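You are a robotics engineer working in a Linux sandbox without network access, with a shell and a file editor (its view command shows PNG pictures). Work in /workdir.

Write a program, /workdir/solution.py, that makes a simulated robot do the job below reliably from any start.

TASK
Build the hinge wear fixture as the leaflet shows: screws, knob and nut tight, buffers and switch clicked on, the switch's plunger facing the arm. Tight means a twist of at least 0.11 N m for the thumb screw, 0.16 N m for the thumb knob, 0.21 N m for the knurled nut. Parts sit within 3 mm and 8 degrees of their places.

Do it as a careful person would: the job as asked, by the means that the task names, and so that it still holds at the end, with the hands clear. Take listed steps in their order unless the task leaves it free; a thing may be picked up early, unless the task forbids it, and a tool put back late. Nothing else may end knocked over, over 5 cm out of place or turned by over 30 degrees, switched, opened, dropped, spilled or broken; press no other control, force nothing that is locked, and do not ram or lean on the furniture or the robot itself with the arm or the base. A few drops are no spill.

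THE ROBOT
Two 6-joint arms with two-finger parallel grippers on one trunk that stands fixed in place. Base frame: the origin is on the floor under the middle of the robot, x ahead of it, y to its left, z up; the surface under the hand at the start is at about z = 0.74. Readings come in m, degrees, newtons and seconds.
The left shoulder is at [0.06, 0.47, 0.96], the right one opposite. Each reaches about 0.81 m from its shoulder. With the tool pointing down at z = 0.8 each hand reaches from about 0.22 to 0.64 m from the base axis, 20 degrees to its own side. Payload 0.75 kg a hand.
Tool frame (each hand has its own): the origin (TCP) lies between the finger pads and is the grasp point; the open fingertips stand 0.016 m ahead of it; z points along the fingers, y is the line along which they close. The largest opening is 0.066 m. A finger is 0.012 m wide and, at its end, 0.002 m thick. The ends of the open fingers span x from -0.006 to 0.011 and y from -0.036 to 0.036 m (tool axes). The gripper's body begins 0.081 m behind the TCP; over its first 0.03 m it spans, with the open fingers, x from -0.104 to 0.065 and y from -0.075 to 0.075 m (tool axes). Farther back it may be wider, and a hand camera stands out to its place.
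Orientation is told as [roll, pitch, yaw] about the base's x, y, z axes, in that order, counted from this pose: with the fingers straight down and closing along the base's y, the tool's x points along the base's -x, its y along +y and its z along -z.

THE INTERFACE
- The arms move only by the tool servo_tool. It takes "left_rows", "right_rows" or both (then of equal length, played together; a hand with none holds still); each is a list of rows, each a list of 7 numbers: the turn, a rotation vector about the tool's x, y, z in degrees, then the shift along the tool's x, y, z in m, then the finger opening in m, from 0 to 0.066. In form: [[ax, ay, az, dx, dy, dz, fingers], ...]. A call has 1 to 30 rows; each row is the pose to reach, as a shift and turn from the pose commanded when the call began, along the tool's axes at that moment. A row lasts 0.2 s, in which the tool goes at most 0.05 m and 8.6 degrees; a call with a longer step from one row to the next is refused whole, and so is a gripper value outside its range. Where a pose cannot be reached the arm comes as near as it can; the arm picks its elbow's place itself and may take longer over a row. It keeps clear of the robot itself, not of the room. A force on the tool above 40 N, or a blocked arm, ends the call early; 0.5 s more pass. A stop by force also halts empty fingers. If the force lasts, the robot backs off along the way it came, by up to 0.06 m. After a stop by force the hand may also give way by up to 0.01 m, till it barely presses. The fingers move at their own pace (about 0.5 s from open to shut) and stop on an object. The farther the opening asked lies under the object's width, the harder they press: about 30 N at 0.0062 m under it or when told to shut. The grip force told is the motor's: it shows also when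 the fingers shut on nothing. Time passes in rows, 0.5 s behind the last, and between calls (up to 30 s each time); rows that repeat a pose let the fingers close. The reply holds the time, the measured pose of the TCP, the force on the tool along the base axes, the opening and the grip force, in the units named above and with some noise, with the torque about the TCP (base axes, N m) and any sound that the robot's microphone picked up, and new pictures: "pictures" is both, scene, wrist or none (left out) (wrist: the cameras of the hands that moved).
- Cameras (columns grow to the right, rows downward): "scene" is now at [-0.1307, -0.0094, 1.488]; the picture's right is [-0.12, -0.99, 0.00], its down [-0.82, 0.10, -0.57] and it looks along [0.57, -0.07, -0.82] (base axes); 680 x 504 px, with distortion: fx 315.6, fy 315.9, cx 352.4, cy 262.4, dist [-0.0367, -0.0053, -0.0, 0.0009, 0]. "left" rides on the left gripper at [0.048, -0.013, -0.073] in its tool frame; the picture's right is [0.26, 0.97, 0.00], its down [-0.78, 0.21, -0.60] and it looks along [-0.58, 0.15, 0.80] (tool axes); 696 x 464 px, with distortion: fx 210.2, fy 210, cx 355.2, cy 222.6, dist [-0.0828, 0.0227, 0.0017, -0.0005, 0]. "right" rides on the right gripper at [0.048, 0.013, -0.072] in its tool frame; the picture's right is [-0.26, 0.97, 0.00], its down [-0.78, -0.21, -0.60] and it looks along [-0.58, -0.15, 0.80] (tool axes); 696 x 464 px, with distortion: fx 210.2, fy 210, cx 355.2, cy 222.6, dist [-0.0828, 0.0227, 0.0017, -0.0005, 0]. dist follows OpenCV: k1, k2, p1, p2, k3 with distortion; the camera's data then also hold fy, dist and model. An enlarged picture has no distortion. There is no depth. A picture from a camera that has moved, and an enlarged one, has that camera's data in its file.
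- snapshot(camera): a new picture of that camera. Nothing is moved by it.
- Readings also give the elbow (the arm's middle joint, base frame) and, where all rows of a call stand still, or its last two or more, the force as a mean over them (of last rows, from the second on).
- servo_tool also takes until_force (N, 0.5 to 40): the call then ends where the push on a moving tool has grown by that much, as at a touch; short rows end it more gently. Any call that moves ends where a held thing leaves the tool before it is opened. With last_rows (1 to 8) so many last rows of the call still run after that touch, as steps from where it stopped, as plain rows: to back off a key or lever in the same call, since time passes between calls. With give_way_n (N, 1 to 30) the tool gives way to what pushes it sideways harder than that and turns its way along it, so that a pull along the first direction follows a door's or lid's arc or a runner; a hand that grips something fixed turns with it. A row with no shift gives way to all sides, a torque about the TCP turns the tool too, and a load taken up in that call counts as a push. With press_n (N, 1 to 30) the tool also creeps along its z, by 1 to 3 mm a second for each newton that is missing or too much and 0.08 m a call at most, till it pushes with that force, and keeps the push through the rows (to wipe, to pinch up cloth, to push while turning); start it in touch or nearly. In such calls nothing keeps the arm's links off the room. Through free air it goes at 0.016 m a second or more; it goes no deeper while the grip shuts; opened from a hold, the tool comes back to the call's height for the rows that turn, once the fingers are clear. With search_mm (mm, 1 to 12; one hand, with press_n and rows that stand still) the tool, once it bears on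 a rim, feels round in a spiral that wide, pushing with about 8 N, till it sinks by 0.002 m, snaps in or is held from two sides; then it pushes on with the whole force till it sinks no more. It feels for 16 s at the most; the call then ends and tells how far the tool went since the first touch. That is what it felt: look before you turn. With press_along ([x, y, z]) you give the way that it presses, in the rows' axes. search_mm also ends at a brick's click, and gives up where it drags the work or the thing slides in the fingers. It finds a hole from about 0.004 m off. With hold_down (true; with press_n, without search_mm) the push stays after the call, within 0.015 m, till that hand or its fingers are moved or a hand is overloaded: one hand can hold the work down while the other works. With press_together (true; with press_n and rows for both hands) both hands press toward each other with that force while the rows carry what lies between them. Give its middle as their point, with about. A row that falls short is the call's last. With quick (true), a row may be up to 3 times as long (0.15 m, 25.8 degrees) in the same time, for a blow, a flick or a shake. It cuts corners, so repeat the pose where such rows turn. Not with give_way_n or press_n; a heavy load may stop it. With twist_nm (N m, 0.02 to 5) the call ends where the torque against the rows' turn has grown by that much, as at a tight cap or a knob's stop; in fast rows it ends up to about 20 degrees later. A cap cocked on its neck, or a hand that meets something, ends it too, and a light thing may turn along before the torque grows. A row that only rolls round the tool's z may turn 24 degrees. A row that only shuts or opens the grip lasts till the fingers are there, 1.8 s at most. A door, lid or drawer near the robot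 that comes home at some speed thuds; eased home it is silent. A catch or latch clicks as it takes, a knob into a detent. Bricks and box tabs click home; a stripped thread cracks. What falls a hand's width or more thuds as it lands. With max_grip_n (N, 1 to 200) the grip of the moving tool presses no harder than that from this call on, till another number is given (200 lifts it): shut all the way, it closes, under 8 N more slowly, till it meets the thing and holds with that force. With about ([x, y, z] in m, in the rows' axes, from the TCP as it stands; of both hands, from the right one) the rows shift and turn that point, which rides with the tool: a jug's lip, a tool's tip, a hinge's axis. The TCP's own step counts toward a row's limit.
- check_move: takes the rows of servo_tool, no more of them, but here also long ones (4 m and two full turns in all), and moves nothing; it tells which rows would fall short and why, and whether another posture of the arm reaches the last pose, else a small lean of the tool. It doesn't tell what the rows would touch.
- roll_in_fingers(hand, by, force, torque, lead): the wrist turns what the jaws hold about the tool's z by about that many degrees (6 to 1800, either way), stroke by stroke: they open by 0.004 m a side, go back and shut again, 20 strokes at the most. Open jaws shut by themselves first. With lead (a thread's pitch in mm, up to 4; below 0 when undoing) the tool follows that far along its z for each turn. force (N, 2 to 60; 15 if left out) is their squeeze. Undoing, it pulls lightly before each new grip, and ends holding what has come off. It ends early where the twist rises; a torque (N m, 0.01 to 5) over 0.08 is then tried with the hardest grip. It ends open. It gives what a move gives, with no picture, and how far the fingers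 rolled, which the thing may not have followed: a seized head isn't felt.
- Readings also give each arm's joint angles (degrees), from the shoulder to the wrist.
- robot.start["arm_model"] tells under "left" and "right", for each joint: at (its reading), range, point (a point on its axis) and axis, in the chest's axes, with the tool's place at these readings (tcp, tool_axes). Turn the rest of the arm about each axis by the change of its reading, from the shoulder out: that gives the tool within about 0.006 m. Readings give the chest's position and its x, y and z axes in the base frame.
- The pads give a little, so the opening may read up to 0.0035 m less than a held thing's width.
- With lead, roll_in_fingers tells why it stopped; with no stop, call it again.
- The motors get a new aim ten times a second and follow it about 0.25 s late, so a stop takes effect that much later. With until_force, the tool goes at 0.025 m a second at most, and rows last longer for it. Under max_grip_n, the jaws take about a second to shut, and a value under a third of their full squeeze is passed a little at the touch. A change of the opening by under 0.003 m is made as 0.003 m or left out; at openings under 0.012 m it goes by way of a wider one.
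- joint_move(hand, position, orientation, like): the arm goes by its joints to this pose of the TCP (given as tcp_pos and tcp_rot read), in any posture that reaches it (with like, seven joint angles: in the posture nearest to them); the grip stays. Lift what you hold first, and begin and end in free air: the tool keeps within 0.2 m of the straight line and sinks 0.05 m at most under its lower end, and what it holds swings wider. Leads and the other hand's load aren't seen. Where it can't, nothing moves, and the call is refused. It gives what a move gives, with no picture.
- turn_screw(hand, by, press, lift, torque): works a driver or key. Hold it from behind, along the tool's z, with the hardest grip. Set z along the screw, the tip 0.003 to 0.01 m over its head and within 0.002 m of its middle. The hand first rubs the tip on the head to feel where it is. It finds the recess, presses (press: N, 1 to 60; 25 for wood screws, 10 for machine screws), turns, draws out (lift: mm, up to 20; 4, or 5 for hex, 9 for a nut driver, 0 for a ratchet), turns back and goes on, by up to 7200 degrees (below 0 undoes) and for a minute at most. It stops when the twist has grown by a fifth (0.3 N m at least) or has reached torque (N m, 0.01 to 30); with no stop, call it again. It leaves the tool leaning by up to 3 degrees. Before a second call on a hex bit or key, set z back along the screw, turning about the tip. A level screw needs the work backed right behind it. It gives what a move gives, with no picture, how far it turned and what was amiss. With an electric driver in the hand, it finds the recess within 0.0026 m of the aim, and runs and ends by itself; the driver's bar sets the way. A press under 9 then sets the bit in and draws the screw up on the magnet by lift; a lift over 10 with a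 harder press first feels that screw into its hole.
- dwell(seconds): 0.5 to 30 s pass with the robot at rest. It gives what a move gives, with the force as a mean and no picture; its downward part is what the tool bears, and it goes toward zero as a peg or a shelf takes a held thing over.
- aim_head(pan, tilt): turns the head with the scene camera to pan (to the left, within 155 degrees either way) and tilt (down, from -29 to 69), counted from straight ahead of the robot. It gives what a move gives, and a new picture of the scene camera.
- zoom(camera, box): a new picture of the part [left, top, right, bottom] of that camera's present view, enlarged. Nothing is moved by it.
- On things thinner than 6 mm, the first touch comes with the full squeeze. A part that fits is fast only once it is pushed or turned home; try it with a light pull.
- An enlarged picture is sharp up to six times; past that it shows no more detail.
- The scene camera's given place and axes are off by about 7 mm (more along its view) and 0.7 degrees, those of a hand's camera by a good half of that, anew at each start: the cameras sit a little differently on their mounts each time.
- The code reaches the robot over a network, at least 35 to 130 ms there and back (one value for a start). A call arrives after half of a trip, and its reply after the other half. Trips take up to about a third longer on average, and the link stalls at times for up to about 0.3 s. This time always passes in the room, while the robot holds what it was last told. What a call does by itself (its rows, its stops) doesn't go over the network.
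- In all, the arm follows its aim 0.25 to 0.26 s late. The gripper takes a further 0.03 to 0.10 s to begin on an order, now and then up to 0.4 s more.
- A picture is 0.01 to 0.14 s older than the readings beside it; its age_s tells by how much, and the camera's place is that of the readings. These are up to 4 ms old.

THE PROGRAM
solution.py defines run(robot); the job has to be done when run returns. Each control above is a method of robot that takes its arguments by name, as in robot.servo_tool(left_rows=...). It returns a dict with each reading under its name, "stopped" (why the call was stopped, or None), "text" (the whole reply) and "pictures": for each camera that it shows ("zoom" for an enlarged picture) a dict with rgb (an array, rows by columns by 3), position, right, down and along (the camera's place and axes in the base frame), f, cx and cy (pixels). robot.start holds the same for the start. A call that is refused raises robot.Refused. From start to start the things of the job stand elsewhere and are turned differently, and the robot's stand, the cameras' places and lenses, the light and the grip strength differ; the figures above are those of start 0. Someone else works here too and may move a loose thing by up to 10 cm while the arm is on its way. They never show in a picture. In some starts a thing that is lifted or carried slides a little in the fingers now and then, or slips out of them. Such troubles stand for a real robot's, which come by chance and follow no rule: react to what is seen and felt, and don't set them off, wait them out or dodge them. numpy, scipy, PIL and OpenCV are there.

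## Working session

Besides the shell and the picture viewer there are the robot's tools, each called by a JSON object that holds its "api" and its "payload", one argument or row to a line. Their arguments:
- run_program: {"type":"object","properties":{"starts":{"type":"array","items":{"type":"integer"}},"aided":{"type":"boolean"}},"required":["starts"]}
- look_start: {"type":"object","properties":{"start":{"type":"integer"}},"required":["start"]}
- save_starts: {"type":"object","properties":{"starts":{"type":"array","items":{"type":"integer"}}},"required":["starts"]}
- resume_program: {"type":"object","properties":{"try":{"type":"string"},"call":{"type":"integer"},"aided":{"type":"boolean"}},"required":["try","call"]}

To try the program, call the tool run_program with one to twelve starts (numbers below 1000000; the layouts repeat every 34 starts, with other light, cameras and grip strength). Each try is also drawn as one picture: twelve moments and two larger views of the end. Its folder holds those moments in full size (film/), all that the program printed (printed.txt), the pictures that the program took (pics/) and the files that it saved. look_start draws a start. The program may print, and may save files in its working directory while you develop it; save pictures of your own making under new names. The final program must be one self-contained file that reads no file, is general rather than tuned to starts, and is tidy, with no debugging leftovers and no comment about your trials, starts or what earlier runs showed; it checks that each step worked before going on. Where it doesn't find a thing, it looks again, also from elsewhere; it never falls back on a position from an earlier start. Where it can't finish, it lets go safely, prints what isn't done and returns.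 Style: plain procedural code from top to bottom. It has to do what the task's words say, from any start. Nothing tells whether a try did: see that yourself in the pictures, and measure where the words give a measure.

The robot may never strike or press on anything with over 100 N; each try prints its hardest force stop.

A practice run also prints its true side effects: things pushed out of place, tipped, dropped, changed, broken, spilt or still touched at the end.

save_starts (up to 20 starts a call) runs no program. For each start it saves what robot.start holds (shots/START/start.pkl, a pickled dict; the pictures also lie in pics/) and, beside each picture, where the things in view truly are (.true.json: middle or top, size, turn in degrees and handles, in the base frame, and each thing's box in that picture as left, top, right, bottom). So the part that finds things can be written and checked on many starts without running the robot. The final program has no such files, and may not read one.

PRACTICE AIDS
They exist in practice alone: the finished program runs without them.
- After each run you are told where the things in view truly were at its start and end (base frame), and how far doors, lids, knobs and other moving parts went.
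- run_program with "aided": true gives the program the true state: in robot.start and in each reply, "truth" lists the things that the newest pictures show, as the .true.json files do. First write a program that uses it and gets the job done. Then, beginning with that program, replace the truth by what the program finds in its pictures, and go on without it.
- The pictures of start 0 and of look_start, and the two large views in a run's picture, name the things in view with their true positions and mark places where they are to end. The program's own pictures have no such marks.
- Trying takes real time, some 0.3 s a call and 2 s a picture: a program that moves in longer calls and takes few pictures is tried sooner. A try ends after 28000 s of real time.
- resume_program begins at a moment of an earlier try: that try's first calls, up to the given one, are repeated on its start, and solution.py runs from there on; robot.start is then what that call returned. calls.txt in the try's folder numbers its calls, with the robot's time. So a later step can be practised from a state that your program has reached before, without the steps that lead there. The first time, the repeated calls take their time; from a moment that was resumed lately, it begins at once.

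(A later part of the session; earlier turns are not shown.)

```bash
cd /workdir; ls; ls src; wc -l src/p*.py src/debug.py; ls runs | tail -5
```

```text
dev
mont.py
pics
runs
shots
solution.py
src
start0
vw.py
build.py
debug.py
ed.py
lib.py
p1_geom.py
p2_shapes.py
p3_fit.py
p4_arm.py
p5_calib.py
p6_plan.py
p7_survey.py
p8_handle.py
p9_job.py
replay.py
sv0.py
sv1.py
t.py
x0.py
x1.py
x2.py
x3.py
x4.py
x5.py
x6.py
x7.py
x8.py
  125 src/p1_geom.py
   91 src/p2_shapes.py
  148 src/p3_fit.py
  236 src/p4_arm.py
  121 src/p5_calib.py
  218 src/p6_plan.py
  232 src/p7_survey.py
  242 src/p8_handle.py
  320 src/p9_job.py
  102 src/debug.py
 1835 total
018_start0
019_start0
020_start0
021_start0
022_start0
```

```bash
cd /workdir/src; cat p1_geom.py p2_shapes.py
```

```text
"""Builds the hinge wear fixture.

Lengths are in mm and angles in degrees. Poses are 4 x 4 matrices in the base frame, with z counted
from the table top. Things are found by fitting the outlines of their shapes to the pictures.
"""
from types import SimpleNamespace as Record

import cv2
import numpy as np
from scipy.spatial import ConvexHull
from scipy.spatial.transform import Rotation

TABLE_HEIGHT = 740.0
HANDS = ("left", "right")
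state = Record()


class Trouble(Exception):
    """A step did not work."""


# ---------------------------------------------------------------------------------------- poses

def shift(x=0.0, y=0.0, z=0.0):
    x, y, z = np.broadcast_arrays(x, y, z)
    T = np.tile(np.eye(4), x.shape + (1, 1))
    T[..., 0, 3], T[..., 1, 3], T[..., 2, 3] = x, y, z
    return T


def turn(axis, angle):
    angle = np.radians(angle)
    i, j = {"x": (1, 2), "y": (2, 0), "z": (0, 1)}[axis]
    T = np.tile(np.eye(4), np.shape(angle) + (1, 1))
    T[..., i, i] = T[..., j, j] = np.cos(angle)
    T[..., j, i], T[..., i, j] = np.sin(angle), -np.sin(angle)
    return T


def pose(R, position):
    T = shift(*position)
    T[:3, :3] = R
    return T


inverse = np.linalg.inv
length = np.linalg.norm


def moved(T, points):
    return np.asarray(points, float) @ T[:3, :3].T + T[:3, 3]


def from_twist(x):
    """The pose of a rotation vector and a shift."""
    return pose(Rotation.from_rotvec(x[:3], degrees=True).as_matrix(), x[3:])


def to_twist(T):
    return np.concatenate([Rotation.from_matrix(T[..., :3, :3]).as_rotvec(degrees=True), T[..., :3, 3]], -1)


def angle_between(a, b):
    return np.degrees(np.arctan2(length(np.cross(a, b), axis=-1), np.sum(a * b, -1)))


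def lean(T):
    return angle_between(T[..., :3, 2], np.array([0, 0, 1.0]))


def heading(v):
    return np.degrees(np.arctan2(v[..., 1], v[..., 0]))


def wrapped(angle):
    return (angle + 180) % 360 - 180


def aligning(a, b):
    """The smallest rotation that takes the direction a to b."""
    axis = np.cross(a, b)
    return from_twist(np.r_[axis / max(length(axis), 1e-9) * angle_between(a, b), 0, 0, 0])


# --------------------------------------------------------------------------------------- shapes

def solid(points, seen=True, opaque=True):
    """A convex piece of a shape."""
    points = np.asarray(points, float)
    hull = ConvexHull(points)
    faces = hull.equations
    edges = [(corners[k - 1], corners[k - 2], f, others[k])
             for f, (corners, others) in enumerate(zip(hull.simplices, hull.neighbors)) for k in range(3)
             if others[k] > f and faces[f, :3] @ faces[others[k], :3] < 1 - 1e-9]
    return Record(points=points, middle=points.mean(0), faces=faces, edges=np.array(edges), seen=seen,
                  opaque=opaque, planes=np.unique(faces.round(6), axis=0))


def mark(points, facing=1):
    """A closed line on a face that looks up or down, such as the rim of a hole."""
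    return Record(points=points, middle=points.mean(0), planes=None, facing=facing, seen=True, opaque=False)


def box(x0, x1, y0, y1, z0, z1, bevel=0):
    if bevel:
        c = bevel
        return (box(x0, x1, y0 + c, y1 - c, z0 + c, z1 - c) + box(x0 + c, x1 - c, y0, y1, z0 + c, z1 - c)
                + box(x0 + c, x1 - c, y0 + c, y1 - c, z0, z1))
    return [(x, y, z) for x in (x0, x1) for y in (y0, y1) for z in (z0, z1)]


def circle(r, z, x=0, y=0):
    a = np.arange(32) * np.pi / 16
    return np.c_[x + r * np.cos(a), y + r * np.sin(a), np.full(32, z)]


def cylinder(r, z0, z1, bevel=0, x=0, y=0):
    rings = [(r - bevel, z0), (r, z0 + bevel), (r, z1 - bevel), (r - bevel, z1)] if bevel else [(r, z0), (r, z1)]
    return np.vstack([circle(a, z, x, y) for a, z in rings])


def corners(shape):
    return np.vstack([piece.points for piece in shape])


def ring_shape(r, low, high, bore, hub=0):
    """A ring, perhaps on a narrower hub that goes down to z = 0."""
    shape = [solid(cylinder(r, low, high)), mark(circle(r, high)), mark(circle(bore, high)), mark(circle(r, low), -1)]
    if hub:
        return shape + [solid(cylinder(hub, 0.3, low + 0.5)), mark(circle(hub, 0.3), -1), mark(circle(bore, 0.3), -1)]
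    return shape + [mark(circle(bore, low), -1)]


def rectangle(x0, x1, y, z):
    return mark(np.array([(x0, -y, z), (x1, -y, z), (x1, y, z), (x0, y, z)], float))


def finger_shape(opening):
    shape = []
    for side in (1, -1):
        g = opening / 2
        neck = [(-16.2, g + 3.9, -25), (16.3, g + 3.9, -25), (-16.2, g + 14, -25), (16.3, g + 20, -25)]
        shape.append(solid(np.array(box(-1.9, 8.1, g, g + 1.65, 15.7, 15.7) + neck) * [1, side, 1]))
    return shape


def filled(low, high, step):
    """Points that fill the space between two rectangles, each given as x0, x1, y0, y1, z."""
    def spread(a, b, size):
        return np.linspace(a, b, int(abs(size) / step) + 2)
    return np.array([(x, y, z) for x0, x1, y0, y1, z in spread(low, high, high[4] - low[4])
                     for x in spread(x0, x1, x1 - x0) for y in spread(y0, y1, y1 - y0)])


def make_thing(name, colours, shape, width=0.0, grips=(), spins=None, even=False):
    """A thing of the job. The first colour is that of its first piece, the last one that of the others.

    It is gripped across the width, best at the first of the grips. Without spins to grip it at, it is round.
    An even thing has two like ends.
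    """
    solids = [piece for piece in shape if piece.planes is not None]
    bounds = [(piece.points.min(0), piece.points.max(0)) for piece in solids]
    cloud = np.vstack([filled([a[0], b[0], a[1], b[1], a[2]], [a[0], b[0], a[1], b[1], b[2]], 12) for a, b in bounds])
    return Record(name=name, colours=colours.split(), shape=shape, solids=solids, width=width,
                  grips=np.array(grips, float), round=spins is None, spins=spins or [0], even=even,
                  stands="screw" not in name, cloud=cloud, middle=(cloud.min(0) + cloud.max(0)) / 2,
                  height=cloud[:, 2].max(), T=None, base=None, guesses=[])


def make_ring(name, colour, r, height, grips, bore=4.55, hub=0, hub_height=0):
    ring = make_thing(name, colour, ring_shape(r, hub_height + 0.3, height - 0.3, bore, hub), 2 * r,
                      [(0, 0, z) for z in grips], even=not hub)
    ring.height = height
    return ring


def make_things():
    fixture = [solid(box(-155, 155, -75, 75, 1.7, 16.2, 2.8)),
               solid(box(-140.8, -53.2, -30.8, 30.8, 16, 42.5), opaque=False),
               solid(box(-140, -54, -30, 30, 16, 39.4), seen=False),
               solid(box(-3.3, 43.3, 37.7, 66.3, 16, 54.9)),
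               solid(box(73.2, 97, -24.5, 24.5, 16, 61.6))]
    bracket = [solid(box(-62, 18, -27, 27, 0, 5, 0.5)), solid(cylinder(4, 4.5, 85, 1)), rectangle(-61.5, 17.5, 26.5, 5)]
    for side in (1, -1):
        fixture += [solid(box(73.2, 97, 19.8 * side, 25 * side, 61.6, 69)),
                    solid(cylinder(7.85, 15, 55.2, 0.8, 128.1, 50 * side)),
                    solid(cylinder(3.85, 54, 67, 1, 128.1, 50 * side)), mark(circle(3, 39.5, -123, 20 * side))]
        bracket.append(mark(circle(3.8, 5, -48, 20 * side)))
    rack = [solid(box(-25, 195, -25, 75, 0, 8)), solid(cylinder(10.7, 7.5, 21, 0, 0, 50)), mark(circle(7.3, 21, 0, 50))]
    for x in (0, 60):
        rack.append(solid(box(x - 5.4, x + 5.4, -17.6, 17.6, 7.5, 16)))
    for x in (120, 170):
        rack += [solid(cylinder(5, 7.5, 25, 0, x)), mark(circle(3.4, 25, x))]
    door_arm = [solid(box(-20, 190, -17, 17, 0, 10)), solid(cylinder(4, 9.5, 65, 1, 160)), mark(circle(7.4, 10)),
                rectangle(-20, 190, 17, 10)]
    screw = [solid(cylinder(10, 12.9, 28, 1.45)), solid(cylinder(2.8, 0, 13.5, 1.2)), solid(cylinder(5.5, 12, 13.5)),
             mark(circle(8.5, 28)), mark(circle(5.5, 12), -1)]
    switch = [solid(box(-20, 20, -11, 11, 0, 27, 1.2)),
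              solid(moved(shift(z=18) @ turn("x", 90), cylinder(5, 10, 21, 0.8)))]
    buffer = [solid(np.vstack([cylinder(11, 0, 18.7), circle(8.05, 21.7)])), mark(circle(8.05, 21.7)),
              mark(circle(4, 0), -1)]
    things = [make_thing("fixture", "navy grey", fixture, spins=[0]), make_thing("rack", "wood", rack, spins=[0]),
              make_thing("bracket", "brass grey", bracket, 8, [(0, 0, 55)], range(0, 360, 15)),
              make_thing("door arm", "grey grey", door_arm, 34, [(90, 0, 8)], [180]),
              make_thing("switch", "green grey", switch, 40, [(0, 0, 17)], (90, 270)),
              make_ring("black disc", "black", 28, 12, [9], 4.8), make_ring("silver disc", "grey", 23, 12, [9], 4.8),
              make_ring("gold disc", "gold", 18, 12, [9], 4.8),
              make_ring("knob", "blue", 16.2, 16, (12, 7), 4.3, 9, 5.6),
              make_ring("nut", "black", 14.2, 16, (12, 7), 4.3, 8, 5.6),
              make_ring("bearing", "yellow", 14, 14, [9.5]), make_ring("sleeve", "red", 9, 20, [10])]
    for which in ("first", "second"):
        things += [make_thing(which + " screw", "purple grey", screw, 19, [(0, 0, 22)]),
                   make_thing(which + " buffer", "orange", buffer, 22, [(0, 0, 11)])]
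    things += [make_ring("thrust washer", "copper", 13, 4, (3, 7)), make_ring("top washer", "grey", 11, 4, (3, 7)),
               make_ring("bush", "grey", 12, 18.6, (17, 10), hub=7, hub_height=10.7)]
    return {thing.name: thing for thing in things}
```

```bash
cd /workdir/src; cat p3_fit.py p4_arm.py
```

```text
# --------------------------------------------------------------------------- fitting to pictures

WIDE = (32, 24, 24, 16, 16, 12, 12, 8, 8, 6, 4, 2, 1.2, 1)


def make_view(rgb, T, f, centre):
    """A pinhole picture taken from the pose T."""
    soft = cv2.GaussianBlur(rgb.astype(np.float32), (0, 0), 0.8)
    r, g, b = cv2.split(soft)
    return Record(rgb=rgb, soft=soft, T=T, f=f, centre=np.array(centre, float), blockers=[],
                  layers=np.dstack([(r + g + b) / 3, r - b, 1.2 * g - 0.6 * (r + b)]))


def told_pose(picture):
    u, _, vt = np.linalg.svd(np.stack([picture["right"], picture["down"], picture["along"]], 1))
    return pose(u @ vt, np.array(picture["position"]) * 1000 - [0, 0, TABLE_HEIGHT])


def project(view, points):
    local = moved(inverse(view.T), points)
    return local[..., :2] / np.maximum(local[..., 2:], 1) * view.f + view.centre


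def hidden(shape, eye, points, margin):
    """Which points the shape, grown by the margin, hides from the eye."""
    result = np.zeros(len(points), bool)
    for piece in shape:
        if piece.opaque:
            normals, offsets = piece.planes[:, :3], piece.planes[:, 3] - margin
            a, b = normals @ eye + offsets, points @ normals.T + offsets
            crossing = a / np.where(a == b, 1e-9, a - b)
            enter = np.where(a > 0, np.where(b < 0, crossing, 2), 0).max(1)
            result |= enter < np.where((a <= 0) & (b > 0), crossing, 1).min(1)
    return result


def outline(shape, eye, step):
    """Points on the shape's visible outline, and the outline's outward normals as seen from the eye."""
    found = []
    for k, piece in enumerate(shape): #D
    #F for piece in shape:
        sight = eye - piece.middle
        if piece.planes is not None and piece.seen:
            front = piece.faces[:, :3] @ eye + piece.faces[:, 3] > 0
            first, second = piece.edges[front[piece.edges[:, 2]] != front[piece.edges[:, 3]], :2].T
        elif piece.planes is None and sight[2] * piece.facing > 0.2 * length(sight):
            first = np.arange(len(piece.points))
            second = np.roll(first, 1)
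        else:
            continue
        a, b = piece.points[first], piece.points[second]
        normals = np.cross(a - eye, b - eye)
        spans = length(normals, axis=1) / length(a - eye, axis=1) / length(b - eye, axis=1)
        normals *= np.sign(normals @ sight)[:, None]
        ends = np.cumsum(spans)
        places = np.arange(step / 2, ends[-1] if len(ends) else 0, step)
        i = np.searchsorted(ends, places)
        found.append(np.c_[b[i] + (a[i] - b[i]) * ((ends[i] - places) / spans[i])[:, None], normals[i]])
        found[-1] = np.c_[found[-1], np.full(len(i), k), second[i], first[i], (ends[i] - places) / spans[i]] #D
    found = np.vstack(found)
    found = found[~hidden(shape, eye, found[:, :3], -0.2)]
    state.raw = found #D
    return found[:, :3], found[:, 3:6]


def edge_profiles(view, shape, T, reach):
    """The picture's contrast across the shape's outline, up to reach pixels to either side."""
    M = inverse(view.T) @ T
    points, normals = outline(shape, inverse(M)[:3, 3], (3 if view.f < 800 else 5) / view.f)
    points = moved(T, points)
    pixels = project(view, points)
    keep = np.all((pixels > 3) & (pixels < np.array(view.rgb.shape[1::-1]) - 4), axis=1)
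    for other, where, margin in view.blockers:
        back = inverse(where)
        keep[keep] = ~hidden(other, moved(back, view.T[:3, 3]), moved(back, points[keep]), margin)
    if keep.sum() < 8:
        return None
    state.raw = state.raw[keep] #D
    points, pixels, normals = points[keep], pixels[keep], (normals[keep] @ M[:3, :3].T)[:, :2]
    normals /= length(normals, axis=1)[:, None]
    across = pixels[:, None] + normals[:, None] * np.arange(-reach - 1, reach + 2)[:, None]
    values = sum(cv2.remap(view.layers, (across + k * normals[:, None, ::-1] * [-1, 1]).astype(np.float32), None,
                           cv2.INTER_LINEAR, borderMode=cv2.BORDER_REPLICATE) for k in (-1.5, 0, 1.5)) / 3
    contrast = length(values[:, 2:] - values[:, :-2], axis=2) / (values[:, :, 0].mean(1)[:, None] + 40)
    local = moved(inverse(view.T), points)
    slopes = np.c_[normals, -(normals * local[:, :2]).sum(1) / local[:, 2]] * view.f / local[:, 2:]
    slopes = slopes @ view.T[:3, :3].T
    return Record(points=points, pixels=pixels, normals=normals, contrast=contrast, slopes=slopes)


def freedom(centre, turns, shifts, frame=np.eye(4)):
    """The likely errors of a pose: turns about the centre and shifts, along the frame's axes."""
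    axes = frame[:3, :3].T
    turns, shifts = axes * np.reshape(turns, (-1, 1)), axes * np.reshape(shifts, (-1, 1))
    return np.vstack([np.c_[turns, np.cross(centre, np.radians(turns))], np.c_[0 * shifts, shifts]])


def fit(view, shape, T, errors, search=0, widths=(6, 3, 1.5, 1)):
    """Moves the shape from the pose T, within its likely errors, onto the picture's edges."""
    def jacobian(edges):
        motions = np.cross(np.radians(errors[None, :, :3]), edges.points[:, None]) + errors[None, :, 3:]
        return np.einsum("nk,njk->nj", edges.slopes, motions)

    def stepped(T, dx):
        x = dx @ errors
        centre = T[:3, 3]
        return shift(*centre + x[3:] + np.cross(np.radians(x[:3]), centre)) @ from_twist(np.r_[x[:3], -0 * centre]) \
            @ shift(*-centre) @ T

    missed = Record(T=T, support=0.0, count=0)
    x, unit = np.zeros(len(errors)), np.eye(len(errors))
    if search:
        edges = edge_profiles(view, shape, T, search)
        if edges is None:
            return missed
        votes = cv2.GaussianBlur(cv2.dilate(np.minimum(edges.contrast, 0.25), np.ones((1, 3))), (7, 1), 1.5)
        steps = np.linspace(-0.7 * search, 0.7 * search, min(2 * search, 41))
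        steps = np.stack(np.meshgrid(steps, steps), -1).reshape(-1, 2)
        cells = np.clip(np.rint(steps @ edges.normals.T).astype(int) + search, 0, 2 * search)
        best = steps[votes[np.arange(len(votes)), cells].sum(1).argmax()]
        J = jacobian(edges)
        x = np.linalg.solve(J.T @ J / 50 + unit, J.T @ (edges.normals @ best) / 50)
        T = stepped(T, x)
    for width in widths:
        reach = int(3 * width + 2)
        edges = edge_profiles(view, shape, T, reach)
        if edges is None:
            return missed
        a, b, c = edges.contrast[:, :-2], edges.contrast[:, 1:-1], edges.contrast[:, 2:]
        peak = (b > a) & (b >= c) & (b > 0.04)
        offsets = np.arange(1 - reach, reach) + 0.5 * peak * (a - c) / np.minimum(a - 2 * b + c, -1e-9)
        J, dx = jacobian(edges), 0 * x
        for _ in range(4):
            pull = peak * np.minimum(b, 0.3) * np.exp(-0.5 * ((offsets - (J @ dx)[:, None]) / width) ** 2)
            weights = pull.sum(1) / (pull.sum(1) + 0.05)
            misses = (pull * offsets).sum(1) / (pull.sum(1) + 1e-9)
            weighted = J.T * weights / (4 * width ** 2)
            dx = np.linalg.solve(weighted @ J + unit, weighted @ misses - x)
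        x, T = x + dx, stepped(T, dx)
    return Record(T=T, support=float(np.mean(weights > 0.5)), count=len(weights), strain=length(x),
                  edges=edges, weights=weights, J=J, r=misses - J @ dx, raw=state.raw, #D
                  spread=errors.T @ inverse(weighted @ J + unit) @ errors)


def best_fit(fits):
    return max(fits, key=lambda found: found.support)


# ----------------------------------------------------------------------------------------- arms

SHOULDER = {"left": np.array([60, 470, 220.0]), "right": np.array([60, -470, 220.0])}
JOINT_SIGNS = {"left": np.array([-1, 1, 1, -1, 1, -1]), "right": np.ones(6)}
JOINT_AXES = "zyyzyz"
LINKS = [shift(), shift(60, 0, 300), shift(0, 0, 300), shift(), shift(), shift(0, 0, 199.4)]
UPPER_ARM, FOREARM, HAND_LENGTH = np.hypot(60, 300), 300.0, 199.4
TOOL_DOWN = turn("y", 180)
FULL_OPENING = 66.0
JOINT_GIVE = np.array([0.7, 0.19, 0.175, 1.5, 0.2, 6.6])  # degrees for each N m


def link_poses(hand, q):
    """The poses behind each of the six joints, and the tool's."""
    T, poses = shift(*SHOULDER[hand]), []
    for j in range(6):
        poses.append(T @ turn(JOINT_AXES[j], q[..., j]))
        T = poses[-1] @ LINKS[j]
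    return poses + [T]


def forward(hand, q):
    return link_poses(hand, q)[6]


def backward(hand, T):
    """The joint angles for tool poses; NaN where they are out of reach."""
    wrist = T[..., :3, 3] - HAND_LENGTH * T[..., :3, 2] - SHOULDER[hand]
    radius = length(wrist[..., :2], axis=-1)
    bend = (radius ** 2 + wrist[..., 2] ** 2 - UPPER_ARM ** 2 - FOREARM ** 2) / (2 * UPPER_ARM * FOREARM)
    bend = np.arccos(np.where(abs(bend) < 1, bend, np.nan))
    upper = np.arctan2(radius, wrist[..., 2]) - np.arctan2(FOREARM * np.sin(bend), UPPER_ARM + FOREARM * np.cos(bend))
    offset = np.degrees(np.arctan2(60, 300))
    q1, q2, q3 = heading(wrist), np.degrees(upper) - offset, np.degrees(bend) + offset
    R = turn("y", -q2 - q3) @ turn("z", -q1) @ T
    q5 = np.degrees(np.arccos(np.clip(R[..., 2, 2], -1, 1)))
    return np.stack([q1, q2, q3, heading(R[..., :2, 2]), q5, heading(R[..., 2, :2] * [-1, 1])], -1)


def jacobian(hand, q):
    """The tool's turn and shift for one degree of each joint."""
    poses = link_poses(hand, q)
    axes = np.array([T[:3, "xyz".index(axis)] for T, axis in zip(poses, JOINT_AXES)])
    levers = poses[6][:3, 3] - np.array([T[:3, 3] for T in poses[:6]])
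    return np.vstack([axes.T, np.radians(np.cross(axes, levers)).T])


def weight_torques(q):
    """What the arm's own weight loads its joints with, in N m."""
    upper, fore = np.radians(q[..., 1]), np.radians(q[..., 1] + q[..., 2])
    roll, pitch = np.radians(q[..., 3]), np.radians(q[..., 4])
    hand = 0.7 * (np.sin(fore) * np.cos(pitch) + np.cos(fore) * np.sin(pitch) * np.cos(roll))
    elbow = hand + 3.8 * np.sin(fore)
    shoulder = elbow + 20.6 * (0.06 * np.cos(upper) + 0.3 * np.sin(upper))
    wrist = 0.7 * (np.cos(fore) * np.sin(pitch) + np.sin(fore) * np.cos(pitch) * np.cos(roll))
    return np.stack([0 * upper, shoulder, elbow, -0.7 * np.sin(fore) * np.sin(pitch) * np.sin(roll), wrist,
                     0 * upper], -1)


def read_joints(hand, reply):
    """The joint angles, refined by the finer readings of the tool's and the elbow's place."""
    q = np.array(reply[hand + "_joint angles"])[[0, 1, 3, 4, 5, 6]] * JOINT_SIGNS[hand]
    poses, J = link_poses(hand, q), jacobian(hand, q)
    tool, elbow = (np.array(reply[hand + key]) * 1000 - [0, 0, TABLE_HEIGHT] for key in ("_tcp_pos", "_elbow"))
    R = Rotation.from_euler("xyz", reply[hand + "_tcp_rot"], degrees=True).as_matrix() @ TOOL_DOWN[:3, :3]
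    swing = np.radians(np.cross(J[:3].T, poses[2][:3, 3] - SHOULDER[hand])).T * [1, 1, 0, 0, 0, 0]
    A = np.vstack([J[3:] / 0.1, swing / 0.1, J[:3] / 0.04, np.eye(6) / 0.04])
    b = np.r_[(tool - poses[6][:3, 3]) / 0.1, (elbow - poses[2][:3, 3]) / 0.1,
              Rotation.from_matrix(R @ poses[6][:3, :3].T).as_rotvec(degrees=True) / 0.04, np.zeros(6)]
    return q + np.linalg.lstsq(A, b, rcond=None)[0]


def take_readings(reply):
    state.reply = reply
    state.clicked |= "click" in reply["text"]
    for hand, arm in state.arms.items():
        arm.q = read_joints(hand, reply)
        arm.gap = reply[hand + "_finger_gap"] * 1000
    return reply


def joint_errors(errors, q):
    return errors[6:12] + errors[12:18] * weight_torques(q)


def base_error(hand, errors):
    return shift(*SHOULDER[hand]) @ from_twist(errors[:6]) @ shift(*-SHOULDER[hand])


def true_tool(hand, q=None, errors=None):
    """Where the tool really is at the given, else the present, joint readings."""
    arm = state.arms[hand]
    q, errors = arm.q if q is None else q, arm.errors if errors is None else errors
    return base_error(hand, errors) @ forward(hand, q + joint_errors(errors, q))


def joints_for(hand, T):
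    """The joint readings at which the tool really is at the poses T."""
    errors = state.arms[hand].errors
    q = backward(hand, inverse(base_error(hand, errors)) @ T)
    return q - joint_errors(errors, q - errors[6:12])


def droop(q):
    """How far the joints come to rest beyond their command, friction aside."""
    return np.array([0, 0, 0.42, 0, 0.18, 0]) + np.array([0, 0.145, 0, 0, 0, 0]) * weight_torques(q)


def friction(q):
    """How far the joints trail their command by friction."""
    return np.array([0.16, 0, 0.24, 0.22, 0.25, 0.22]) + np.array([0, 0.105, 0, 0, 0, 0]) * abs(weight_torques(q))


def bend(hand, q, force):
    """How far the joints' commands have to lie beyond their place for the tool to push with the force."""
    return JOINT_GIVE * (np.degrees(force) / 1000 @ jacobian(hand, q)[3:])


def send(commands, openings=None, **options):
    """Plays lists of joint commands, one row each, for one or both hands. Only a twist may stop them."""
    for first in range(0, len(next(iter(commands.values()))), 30):
        rows = {}
        for hand, path in commands.items():
            arm, path = state.arms[hand], np.array(path[first:first + 30])
            steps = to_twist(inverse(forward(hand, arm.command)) @ forward(hand, path)) / [1, 1, 1, 1000, 1000, 1000]
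            gaps = openings[first:first + 30] if openings else [arm.opening] * len(path)
            rows[hand + "_rows"] = [step + [gap / 1000] for step, gap in zip(steps.tolist(), gaps)]
        reply = take_readings(state.robot.servo_tool(**rows, **options))
        for hand, path in commands.items():
            state.arms[hand].command = path[first:first + 30][-1]
            state.arms[hand].opening = rows[hand + "_rows"][-1][6] * 1000
        log("send", {h: (state.arms[h].command, state.arms[h].q) for h in commands}, options, reply) #D
        if reply["stopped"]:
            for hand in commands:
                anchor(hand)
            if "twist" not in reply["stopped"]:
                raise Trouble(f"the arm was stopped: {reply['stopped']}")
            break
    return reply


def spaced(hand, commands, speed):
    """Rows from the present command through the given ones, at that share of the top speed."""
    rows, last = [], state.arms[hand].command
    for q in commands:
        line = np.linspace(last, q, 9)
        T = forward(hand, line)
        steps = to_twist(inverse(T[:-1]) @ T[1:])
        size = 8 * max(length(steps[:, :3], axis=1).max() / 8.2, length(steps[:, 3:], axis=1).max() / 47)
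        rows += list(np.linspace(last, q, int(size / speed) + 2)[1:])
        last = q
    return rows


def aimed(start, goals):
    """Joint commands that bring the joints from start through the goals in spite of droop and friction."""
    goals = np.array(goals)
    ways = np.clip(np.diff(np.vstack([start, goals]), axis=0) / 0.12, -1, 1)
    return goals - droop(goals) + ways * friction(goals)


def travel(hand, goals, speed=0.8):
    """Moves through joint readings."""
    rows = spaced(hand, aimed(state.arms[hand].q, goals), speed)
    send({hand: rows + rows[-1:]})


def anchor(hand):
    """Commands the present pose anew, so that the command is known again."""
    arm = state.arms[hand]
    arm.command = arm.q - droop(arm.q)
    T = forward(hand, arm.command)
    angles = Rotation.from_matrix((T @ TOOL_DOWN)[:3, :3]).as_euler("xyz", degrees=True)
    take_readings(state.robot.joint_move(hand=hand, position=((T[:3, 3] + [0, 0, TABLE_HEIGHT]) / 1000).tolist(),
                                         orientation=angles.tolist(), like=list(state.reply[hand + "_joint angles"])))


def set_opening(hand, opening):
    arm = state.arms[hand]
    arm.opening = min(opening, FULL_OPENING)
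    send({hand: [arm.command] * 3})


def parking(hand):
    return backward(hand, shift(300, 500 if hand == "left" else -500, 310) @ TOOL_DOWN)


# -------------------------------------------------------------------------------- hand cameras

def camera_pose(hand, q=None, errors=None):
    arm = state.arms[hand]
    errors = arm.errors if errors is None else errors
    return true_tool(hand, q, errors) @ from_twist(errors[18:]) @ arm.mount


def zoomed(camera, bounds, T=None):
    picture = state.robot.zoom(camera=camera, box=[float(x) for x in bounds])["pictures"]["zoom"]
    log("zoom", camera, picture) #D
    return make_view(picture["rgb"], told_pose(picture) if T is None else T, picture["f"],
                     (picture["cx"], picture["cy"]))


def hand_view(hand, points, border):
    """An enlarged picture from the hand's camera around the points, with the fingers marked as in the way."""
    arm = state.arms[hand]
    lens, size = arm.lens, np.array(arm.lens.rgb.shape[1::-1])
    lens.T = camera_pose(hand)
    pixels = project(lens, points)
    low, high = np.clip(pixels.min(0) - border, 0, size), np.clip(pixels.max(0) + border, 0, size)
    half = size / 2 * np.clip(np.max((high - low) / size), 1 / 5, 1)
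    middle = np.clip((low + high) / 2, half, size - half)
    view = zoomed(hand, np.r_[middle - half, middle + half], lens.T)
    view.blockers.append((finger_shape(arm.gap) + finger_roots(arm.gap), true_tool(hand), 1.5))
    return view


def finger_roots(opening):
    g = opening / 2
    return [solid(np.array(box(-16, 18, g + 3, g + 21, -25, -25) + box(-27, 27, g, g + 30, -81, -48)) * [1, side, 1])
            for side in (1, -1)]


def start_up(robot):
    state.robot, state.arms, state.things, state.clicked = robot, {}, make_things(), False
    state.fixture, state.scene_error = state.things["fixture"], np.eye(4)
    for hand in HANDS:
        q, picture = read_joints(hand, robot.start), robot.start["pictures"][hand]
        state.arms[hand] = Record(errors=np.zeros(24), opening=FULL_OPENING, held=None,
                                  mount=inverse(forward(hand, q)) @ told_pose(picture),
                                  lens=make_view(picture["rgb"], None, picture["f"], (picture["cx"], picture["cy"])))
    take_readings(robot.start)
    for hand in HANDS:
        anchor(hand)
        travel(hand, [parking(hand)])
```

```bash
cd /workdir/src; cat p5_calib.py p6_plan.py
```

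```text
# ---------------------------------------------------------------------------------- calibration

# The likely errors of an arm: its base, its joint readings, their growth with load, its camera's mount.
ARM_ERRORS = np.r_[0.4, 0.4, 0.3, 5, 5, 6, 0.01, 0.8, 0.8, 1.5, 1.5, 4,
                   0.001, 0.05, 0.08, 0.2, 0.2, 0.001, 0.5, 0.5, 0.5, 3, 3, 3]


def tool_poses(bearing, tilt, spin):
    """Tool orientations whose fingers lean by tilt from straight down toward the bearing."""
    return turn("z", bearing) @ turn("y", 180 - np.asarray(tilt)) @ turn("z", spin)


def grid(*values):
    return [v.ravel() for v in np.meshgrid(*values, indexing="ij")]


def comfortable(q):
    """Whether joint angles keep away from the limits and from the stretched postures."""
    with np.errstate(invalid="ignore"):
        return np.all((q > [-110, -50, 27, -100, 14, -162]) & (q < [110, 90, 150, 100, 118, 162]), axis=-1)


def sighting(view, found, T, slack):
    """A fit of a thing whose pose is T, with the weights of its errors in the camera's frame."""
    to_camera = inverse(view.T)
    R, p = to_camera[:3, :3], to_camera[:3, 3]
    change = np.block([[R, np.zeros((3, 3))], [np.radians(np.cross(p, R.T).T), R]])
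    noise = change @ found.spread @ change.T + np.diag(np.repeat(slack, 3) ** 2)
    return Record(seen=to_camera @ found.T, weights=inverse(np.linalg.cholesky(noise)))


def solve_calibration():
    """Finds the errors of both arms and the fixture's pose that explain all sightings best."""
    def unpack(x):
        errors = dict(zip(HANDS, x[:48].reshape(2, 24) * ARM_ERRORS))
        return errors, state.first_guess @ from_twist(np.array([0, 0, 3, 20, 20, 0]) * x[[48, 48, 48, 49, 50, 48]])

    def residuals(x):
        errors, fixture = unpack(x)
        result = [x]
        for hand, arm in state.arms.items():
            mount = from_twist(errors[hand][18:]) @ arm.mount
            result.append(arm.fingers.weights @ to_twist(arm.fingers.seen @ mount))
            if arm.sightings:
                cameras = camera_pose(hand, np.array([s.q for s in arm.sightings]), errors[hand])
                misses = to_twist(np.array([s.seen for s in arm.sightings]) @ inverse(fixture) @ cameras)
                misses = np.einsum("nij,nj->ni", np.array([s.weights for s in arm.sightings]), misses)
                result.append(misses.ravel())
        return np.concatenate(result)

    x = state.calibration
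    for repeat in range(3):
        r = residuals(x)
        J = np.array([residuals(x + 1e-4 * step) - r for step in np.eye(len(x))]).T / 1e-4
        sizes = np.mean(r[len(x):].reshape(-1, 6) ** 2, 1) if repeat else np.zeros((len(r) - len(x)) // 6)
        trust = np.r_[np.ones(len(x)), np.repeat(1 + sizes / 4, 6) ** -0.5]
        x = x - np.linalg.lstsq(J * trust[:, None], r * trust, rcond=None)[0]
    state.calibration = x
    state.calres = residuals(x) #D
    errors, state.fixture.T = unpack(x)
    for hand, arm in state.arms.items():
        arm.errors = errors[hand]


def sight_fingers(hand):
    set_opening(hand, 30)
    T, shape = true_tool(hand), finger_shape(state.arms[hand].gap)
    view = hand_view(hand, moved(T, corners(shape)), 10)
    view.blockers = []
    found = fit(view, shape, T, freedom(T[:3, 3], 0.5, 3), search=40, widths=(8, 4, 2, 1, 1))
    show("fingers", view, found) #D
    state.arms[hand].fingers = sighting(view, found, T, (0.1, 0.5))


def calibration_postures(hand, count):
    """Postures as unlike each other as can be, from which the hand's camera sees the fixture."""
    target = moved(state.fixture.T, [0, 0, 30])
    side, tilt, spin, distance = grid((-50, -25, 0, 25, 50), (0, 15, 30, 45, 60), range(-135, 136, 45), (230, 300, 400))
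    T = tool_poses(heading(target - SHOULDER[hand]) + side, tilt, spin)
    sight = state.arms[hand].mount[:3, 3] + distance[:, None] * [-0.17, 0, 0.985]
    T[:, :3, 3] = target - np.einsum("nij,nj->ni", T[:, :3, :3], sight)
    q = joints_for(hand, T)
    body = np.array([T @ [x, y, -100, 1] for x in (-104, 65) for y in (-75, 75)])
    free = (T[:, 2, 3] > 150) & (body[..., 2].min(0) > 150) & (body[..., 0].max(0) < target[0] + 60)
    q = q[comfortable(q) & free & (abs(q[:, 3]) < 60) & (T[:, 1, 3] * np.sign(SHOULDER[hand][1]) > -80)]
    scaled = q * [2, 2, 1.5, 1, 1.5, 0.6]
    chosen = [np.argmin(length(scaled - scaled.mean(0), axis=1))]
    while len(chosen) < count:
        chosen.append(np.argmax(length(scaled[:, None] - scaled[chosen], axis=2).min(1)))
    return [q[chosen[0]]] + sorted(q[chosen[1:]], key=lambda angles: angles[5])


def calibrate():
    """Learns the errors of both arms from pictures of the fixture."""
    fixture = state.fixture
    state.first_guess, state.calibration = fixture.T, np.zeros(51)
    for hand, arm in state.arms.items():
        arm.sightings = []
        sight_fingers(hand)
        arm.opening = FULL_OPENING
    solve_calibration()
    for hand, arm in state.arms.items():
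        for q in calibration_postures(hand, 10):
            travel(hand, [q])
            view = hand_view(hand, moved(fixture.T, corners(fixture.shape)), 25)
            errors = np.vstack([freedom(view.T[:3, 3], 3, 10), freedom(fixture.T[:3, 3], 1, 3)])
            found = Record(support=0)
            for roll, search in ((0, 0), (0, 70), (5, 0), (-5, 0), (5, 70), (-5, 70)):
                if found.support < 0.8:
                    start = view.T @ turn("z", roll) @ inverse(view.T) @ fixture.T
                    found = best_fit([found, fit(view, fixture.shape, start, errors, search, WIDE)])
            show("calibration", view, found) #D
            if found.support > 0.7 and found.count > 100:
                arm.sightings.append(sighting(view, found, fixture.T, (0.06, 0.25)))
                arm.sightings[-1].q = arm.q
                solve_calibration()
        travel(hand, [parking(hand)])
        if len(arm.sightings) < 4:
            raise Trouble(f"the {hand} hand's camera does not make out the fixture")


# ------------------------------------------------------------------------------------- planning

MAP_SIZE = (1520, 740)
PAD = np.array([3.1, 0, 10])
FINGER_END = filled([-1.9, 8.1, 0, 1.7, 15.7], [-16.2, 16.3, 3.9, 18, -25], 5)
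FINGER_ROOT = np.vstack([filled([-18, 19, 3, 20, -30], [-27, 27, 0, 28, -48], 10),
                         filled([-27, 27, 0, 28, -58], [-22, 22, 0, 28, -80], 12)])
GRIPPER_BODY = np.vstack([filled([*sides, z0], [*sides, z1], 18) for *sides, z0, z1 in (
    (-22, 22, -75, 75, -81, -110), (-104, -35, -26, 26, -85, -135), (30, 65, -28, 28, -68, -100),
    (-35, 35, -35, 35, -125, -230))])


def map_pixels(points):
    """Where points lie in the map of the table, which has a pixel for each mm."""
    return [760, 880] - np.asarray(points)[..., 1::-1]


def map_cells(points):
    pixels = np.clip(map_pixels(points), 0, np.array(MAP_SIZE) - 1).astype(int)
    return pixels[..., 1], pixels[..., 0]


def paint(image, pixels, value):
    return cv2.fillConvexPoly(image, cv2.convexHull(np.rint(pixels).astype(np.int32)), value)


def height_map(things):
    heights = np.zeros(MAP_SIZE[::-1], np.float32)
    for points in sorted((moved(thing.T, piece.points) for thing in things for piece in thing.solids),
                         key=lambda points: points[:, 2].max()):
        paint(heights, map_pixels(points), round(points[:, 2].max()))
    return heights


def placed(*left_out):
    """The things whose places are known."""
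    return [thing for thing in state.things.values()
            if thing.T is not None and not any(thing is other for other in left_out)]


def map_room(*left_out):
    """Maps, for each height, how far it is sideways to the nearest obstacle."""
    heights = np.maximum(height_map(placed(*left_out)), state.surroundings)
    state.levels = np.unique(heights)
    state.room = np.array([np.minimum(cv2.distanceTransform((heights < level).astype(np.uint8), cv2.DIST_L2, 3), 99)
                           for level in np.r_[state.levels, np.inf]], np.uint8)


def room(poses, points, margin=0.0):
    """The least sideways room that the points have in each of the poses, with a margin all round."""
    points = np.einsum("nij,kj->nki", poses[:, :3, :3], points, optimize=True) + poses[:, None, :3, 3]
    layers = np.searchsorted(state.levels, points[..., 2] - margin)
    return state.room[(layers, *map_cells(points))].min(1) - margin


def pair(points, opening):
    points = points + [0, opening / 2, 0]
    return np.vstack([points, points * [1, -1, 1]])


def gripper_room(tools, opening):
    return np.min([room(tools, pair(FINGER_END, opening)), room(tools, pair(FINGER_ROOT, opening), 2),
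                   room(tools, GRIPPER_BODY, 7)], axis=0)


def crowding(free):
    return np.where(free < 1, np.inf, (np.maximum(14 - free, 0) / 6) ** 2)


def posture_costs(hand, tools, rise):
    """How awkward it is for the arm to be at the tool poses and to rise from them."""
    low, high = joints_for(hand, tools), joints_for(hand, shift(z=rise) @ tools)
    strain = np.maximum(45 - np.minimum(low[:, 2], high[:, 2]), 0) / 14
    strain = np.c_[strain, np.maximum(abs(low - [0, 0, 0, 0, 70, 0]) - [90, 90, 140, 40, 35, 130], 0) / 25]
    return np.where(comfortable(low) & comfortable(high), (strain ** 2).sum(1), np.inf)


def tool_costs(tools, opening, rise):
    """What it costs each hand to be at the tool poses; infinite where it cannot."""
    tilts = 180 - lean(tools)
    costs = np.full((2,) + tilts.shape, np.inf)
    level = (abs(tools[..., 2, 1]) < 0.1) & (tilts < 62)
    for k, hand in enumerate(HANDS):
        costs[k][level] = posture_costs(hand, tools[level], rise) + (tilts[level] / 40) ** 2
    reached = np.isfinite(costs).any(0)
    if opening and reached.any():
        chunks = np.array_split(tools[reached], 1 + reached.sum() // 1000)
        costs[:, reached] += crowding(np.concatenate([gripper_room(chunk, opening) for chunk in chunks]))
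    return costs


def grasps(thing):
    """The tool poses, in the thing's frame, that hold it without running into it, and how poorly each holds."""
    slant, spin, grip = grid(range(-165, 181, 15), thing.spins, range(len(thing.grips)))
    tools = shift(*thing.grips[grip].T) @ turn("z", spin) @ turn("y", 180 - slant) @ shift(*-PAD)
    points = np.vstack([pair(np.vstack([FINGER_END, FINGER_ROOT]), thing.width + 9), GRIPPER_BODY])
    planes = [piece.planes for piece in thing.solids]
    free = [all((moved(T, points) @ p[:, :3].T + p[:, 3]).max(1).min() > 4 for p in planes) for T in tools]
    end_on = np.maximum(abs(angle_between(tools[:, :3, :3] @ [-0.48, 0, 0.88], np.array([0, 0, 1.0])) - 90) - 55, 0)
    return tools[free], (5 * grip + (end_on / 10) ** 2 * (0.05 if thing.stands else 1))[free]


def opening_for(thing, spare):
    return min(thing.width + spare, FULL_OPENING)


def holds(thing, poses, choices, opening, rise):
    """For each pose of the thing, hand and grasp: the least cost, and the tool pose that has it."""
    spins = turn("z", np.arange(0, 360, 15) if thing.round else [0])
    tools = poses[:, None, None] @ spins[:, None] @ choices
    costs = tool_costs(tools, opening, rise).transpose(1, 2, 0, 3)
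    best = tools[np.arange(len(poses))[:, None, None], costs.argmin(1), np.arange(len(choices))]
    return costs.min(1).reshape(len(poses), -1), best.reshape(len(poses), -1, 4, 4)


def lying(thing):
    return shift(z=thing.width / 2) @ turn("y", 90) @ shift(z=-thing.middle[2])


def resting_places(thing):
    """Free places on the table to set the thing down in, and what each costs."""
    spots = shift(*grid(range(300, 700, 20), range(-600, 601, 20), 0))
    reach = np.min([length(spots[:, :2, 3] - SHOULDER[hand][:2], axis=1) for hand in HANDS], axis=0)
    spots = spots[(reach > 340) & (reach < 700) & (room(spots, np.array([[0, 0, 1.0]])) > 25 + min(thing.width, 40) / 2)]
    stands, yaws = thing.stands, turn("z", np.arange(0, 360, 30))
    attitudes = [np.eye(4)] * stands + list(yaws @ lying(thing)) * bool(not stands or lean(thing.T) > 120) \
        if thing.round else yaws @ shift(*-thing.middle[:2])
    places = spots[:, None] @ np.array(attitudes)
    flat, foot = places.reshape(-1, 4, 4), thing.cloud
    points = np.einsum("nij,kj->nki", flat[:, :3, :3], foot) + flat[:, None, :3, 3]
    free = np.minimum(state.room[1], state.spare)[map_cells(points)].min(1)
    costs = crowding(free - 15.0).reshape(places.shape[:2])
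    costs += 2 * (lean(places) > 45) + length(spots[:, None, :2, 3] - thing.T[:2, 3], axis=2) / 300
    usable = np.flatnonzero(np.isfinite(costs).any(1))
    if not len(usable):
        raise Trouble("there is no room on the table")
    xy = spots[usable, :2, 3]
    chosen = [np.argmin(length(xy - [400, 0], axis=1))]
    for _ in range(35):
        chosen.append(np.argmax(length(xy[:, None] - xy[chosen], axis=2).min(1) / (250 + abs(xy[:, 1]))))
    chosen = np.unique(usable[chosen])
    usable = np.isfinite(costs[chosen])
    return places[chosen][usable], costs[chosen][usable]


def route(thing, seat, rise, aside):
    """The first move of the cheapest way to bring the thing to the seat, if need be by way of the table.

    With aside, the move has to end on the table.
    """
    map_room(thing)
    choices, flaws = grasps(thing)
    ends = np.array([seat, seat @ shift(z=thing.height) @ turn("y", 180)][:1 + thing.even])
    first, first_tools = holds(thing, thing.T[None], choices, opening_for(thing, 10), 45)
    last, last_tools = holds(thing, ends, choices, 0 if aside else opening_for(thing, 6), rise)
    first, last = first[0], last + np.tile(flaws, 2)
    places, costs, tools, to_go = ends, last, last_tools, np.zeros(len(ends))
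    if aside or (first + last).min() > 6:
        spots, extra = resting_places(thing)
        more, more_tools = holds(thing, spots, choices, opening_for(thing, 10), 45)
        places, costs, tools = np.vstack([ends, spots]), np.vstack([last, more]), np.vstack([last_tools, more_tools])
        to_go = np.r_[to_go, (100 if aside else np.inf) + extra]
        for _ in range(3):
            onward = (more + (costs + to_go[:, None]).min(0)).min(1)
            to_go[len(ends):] = np.minimum(to_go[len(ends):], onward + extra + 6)
        to_go[:len(ends)] = np.inf if aside else 0
    total = first + costs + to_go[:, None]
    place, grasp = np.unravel_index(total.argmin(), total.shape)
    if not np.isfinite(total.min()):
        raise Trouble(f"there is no way to take the {thing.name} to its place")
    say("route", thing.name, HANDS[grasp // len(choices)], "final" if place < len(ends) else places[place][:3, 3], "tilt", (180 - lean(first_tools[0, grasp])).round(), (180 - lean(tools[place, grasp])).round(), "grip", moved(choices[grasp % len(choices)], PAD), "costs", np.array([first[grasp], costs[place, grasp], to_go[place]])) #D
    return Record(hand=HANDS[grasp // len(choices)], pick=first_tools[0, grasp], put=tools[place, grasp],
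                  place=places[place], final=place < len(ends))


def cheapest(tools, costs):
    """The hand and the tool pose with the least cost."""
    if not np.isfinite(costs.min()):
        raise Trouble("neither hand has the reach and the room")
    hand, k = np.unravel_index(costs.argmin(), costs.shape)
    return HANDS[hand], tools[k]


def go_to(hand, goal):
    """Moves to the joint readings through free air."""
    arm = state.arms[hand]
    map_room(arm.held)
    paths = []
    for start_lift, end_lift, drawn_in in zip(*grid((0, 6, 12, 20), (0, 6, 12, 20), (0, 1))):
        a, b = arm.q - [0, start_lift, 0, 0, 0, 0], goal - [0, end_lift, 0, 0, 0, 0]
        middle = (a + b) / 2
        middle[1:3] = np.array([-5, 95]) if drawn_in else middle[1:3]
        path = np.array([arm.q, a, middle, b, goal])
        tools = true_tool(hand, np.linspace(path[:-1], path[1:], 9).reshape(-1, 6))
        low = shift(z=-12) @ tools
        free = gripper_room(low, arm.gap)
        if arm.held:
            free = np.minimum(free, room(low @ arm.grip, arm.held.cloud))
        steps = length(np.diff(tools[:, :3, 3].reshape(9, 4, 3), axis=0), axis=2)
        danger = (np.maximum(25 - free, 0) / 8) ** 2
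        paths.append(((danger.reshape(9, 4)[1:] * (steps + 1)).sum() + steps.sum() + 3 * (start_lift + end_lift), path))
    path = min(paths, key=lambda entry: entry[0])[1]
    travel(hand, [q for q, before in zip(path[1:], path) if length(q - before) > 0] or [goal], 0.7)


def park(*hands):
    for hand in hands:
        if length(state.arms[hand].q - parking(hand)) > 5:
            go_to(hand, parking(hand))


def bring_over(hand, T):
    """Parks the other hand and takes this one to the tool pose."""
    park(*set(HANDS) - {hand})
    goal = joints_for(hand, T)
    if np.isnan(goal).any():
        raise Trouble("a place is out of reach")
    go_to(hand, goal)
```

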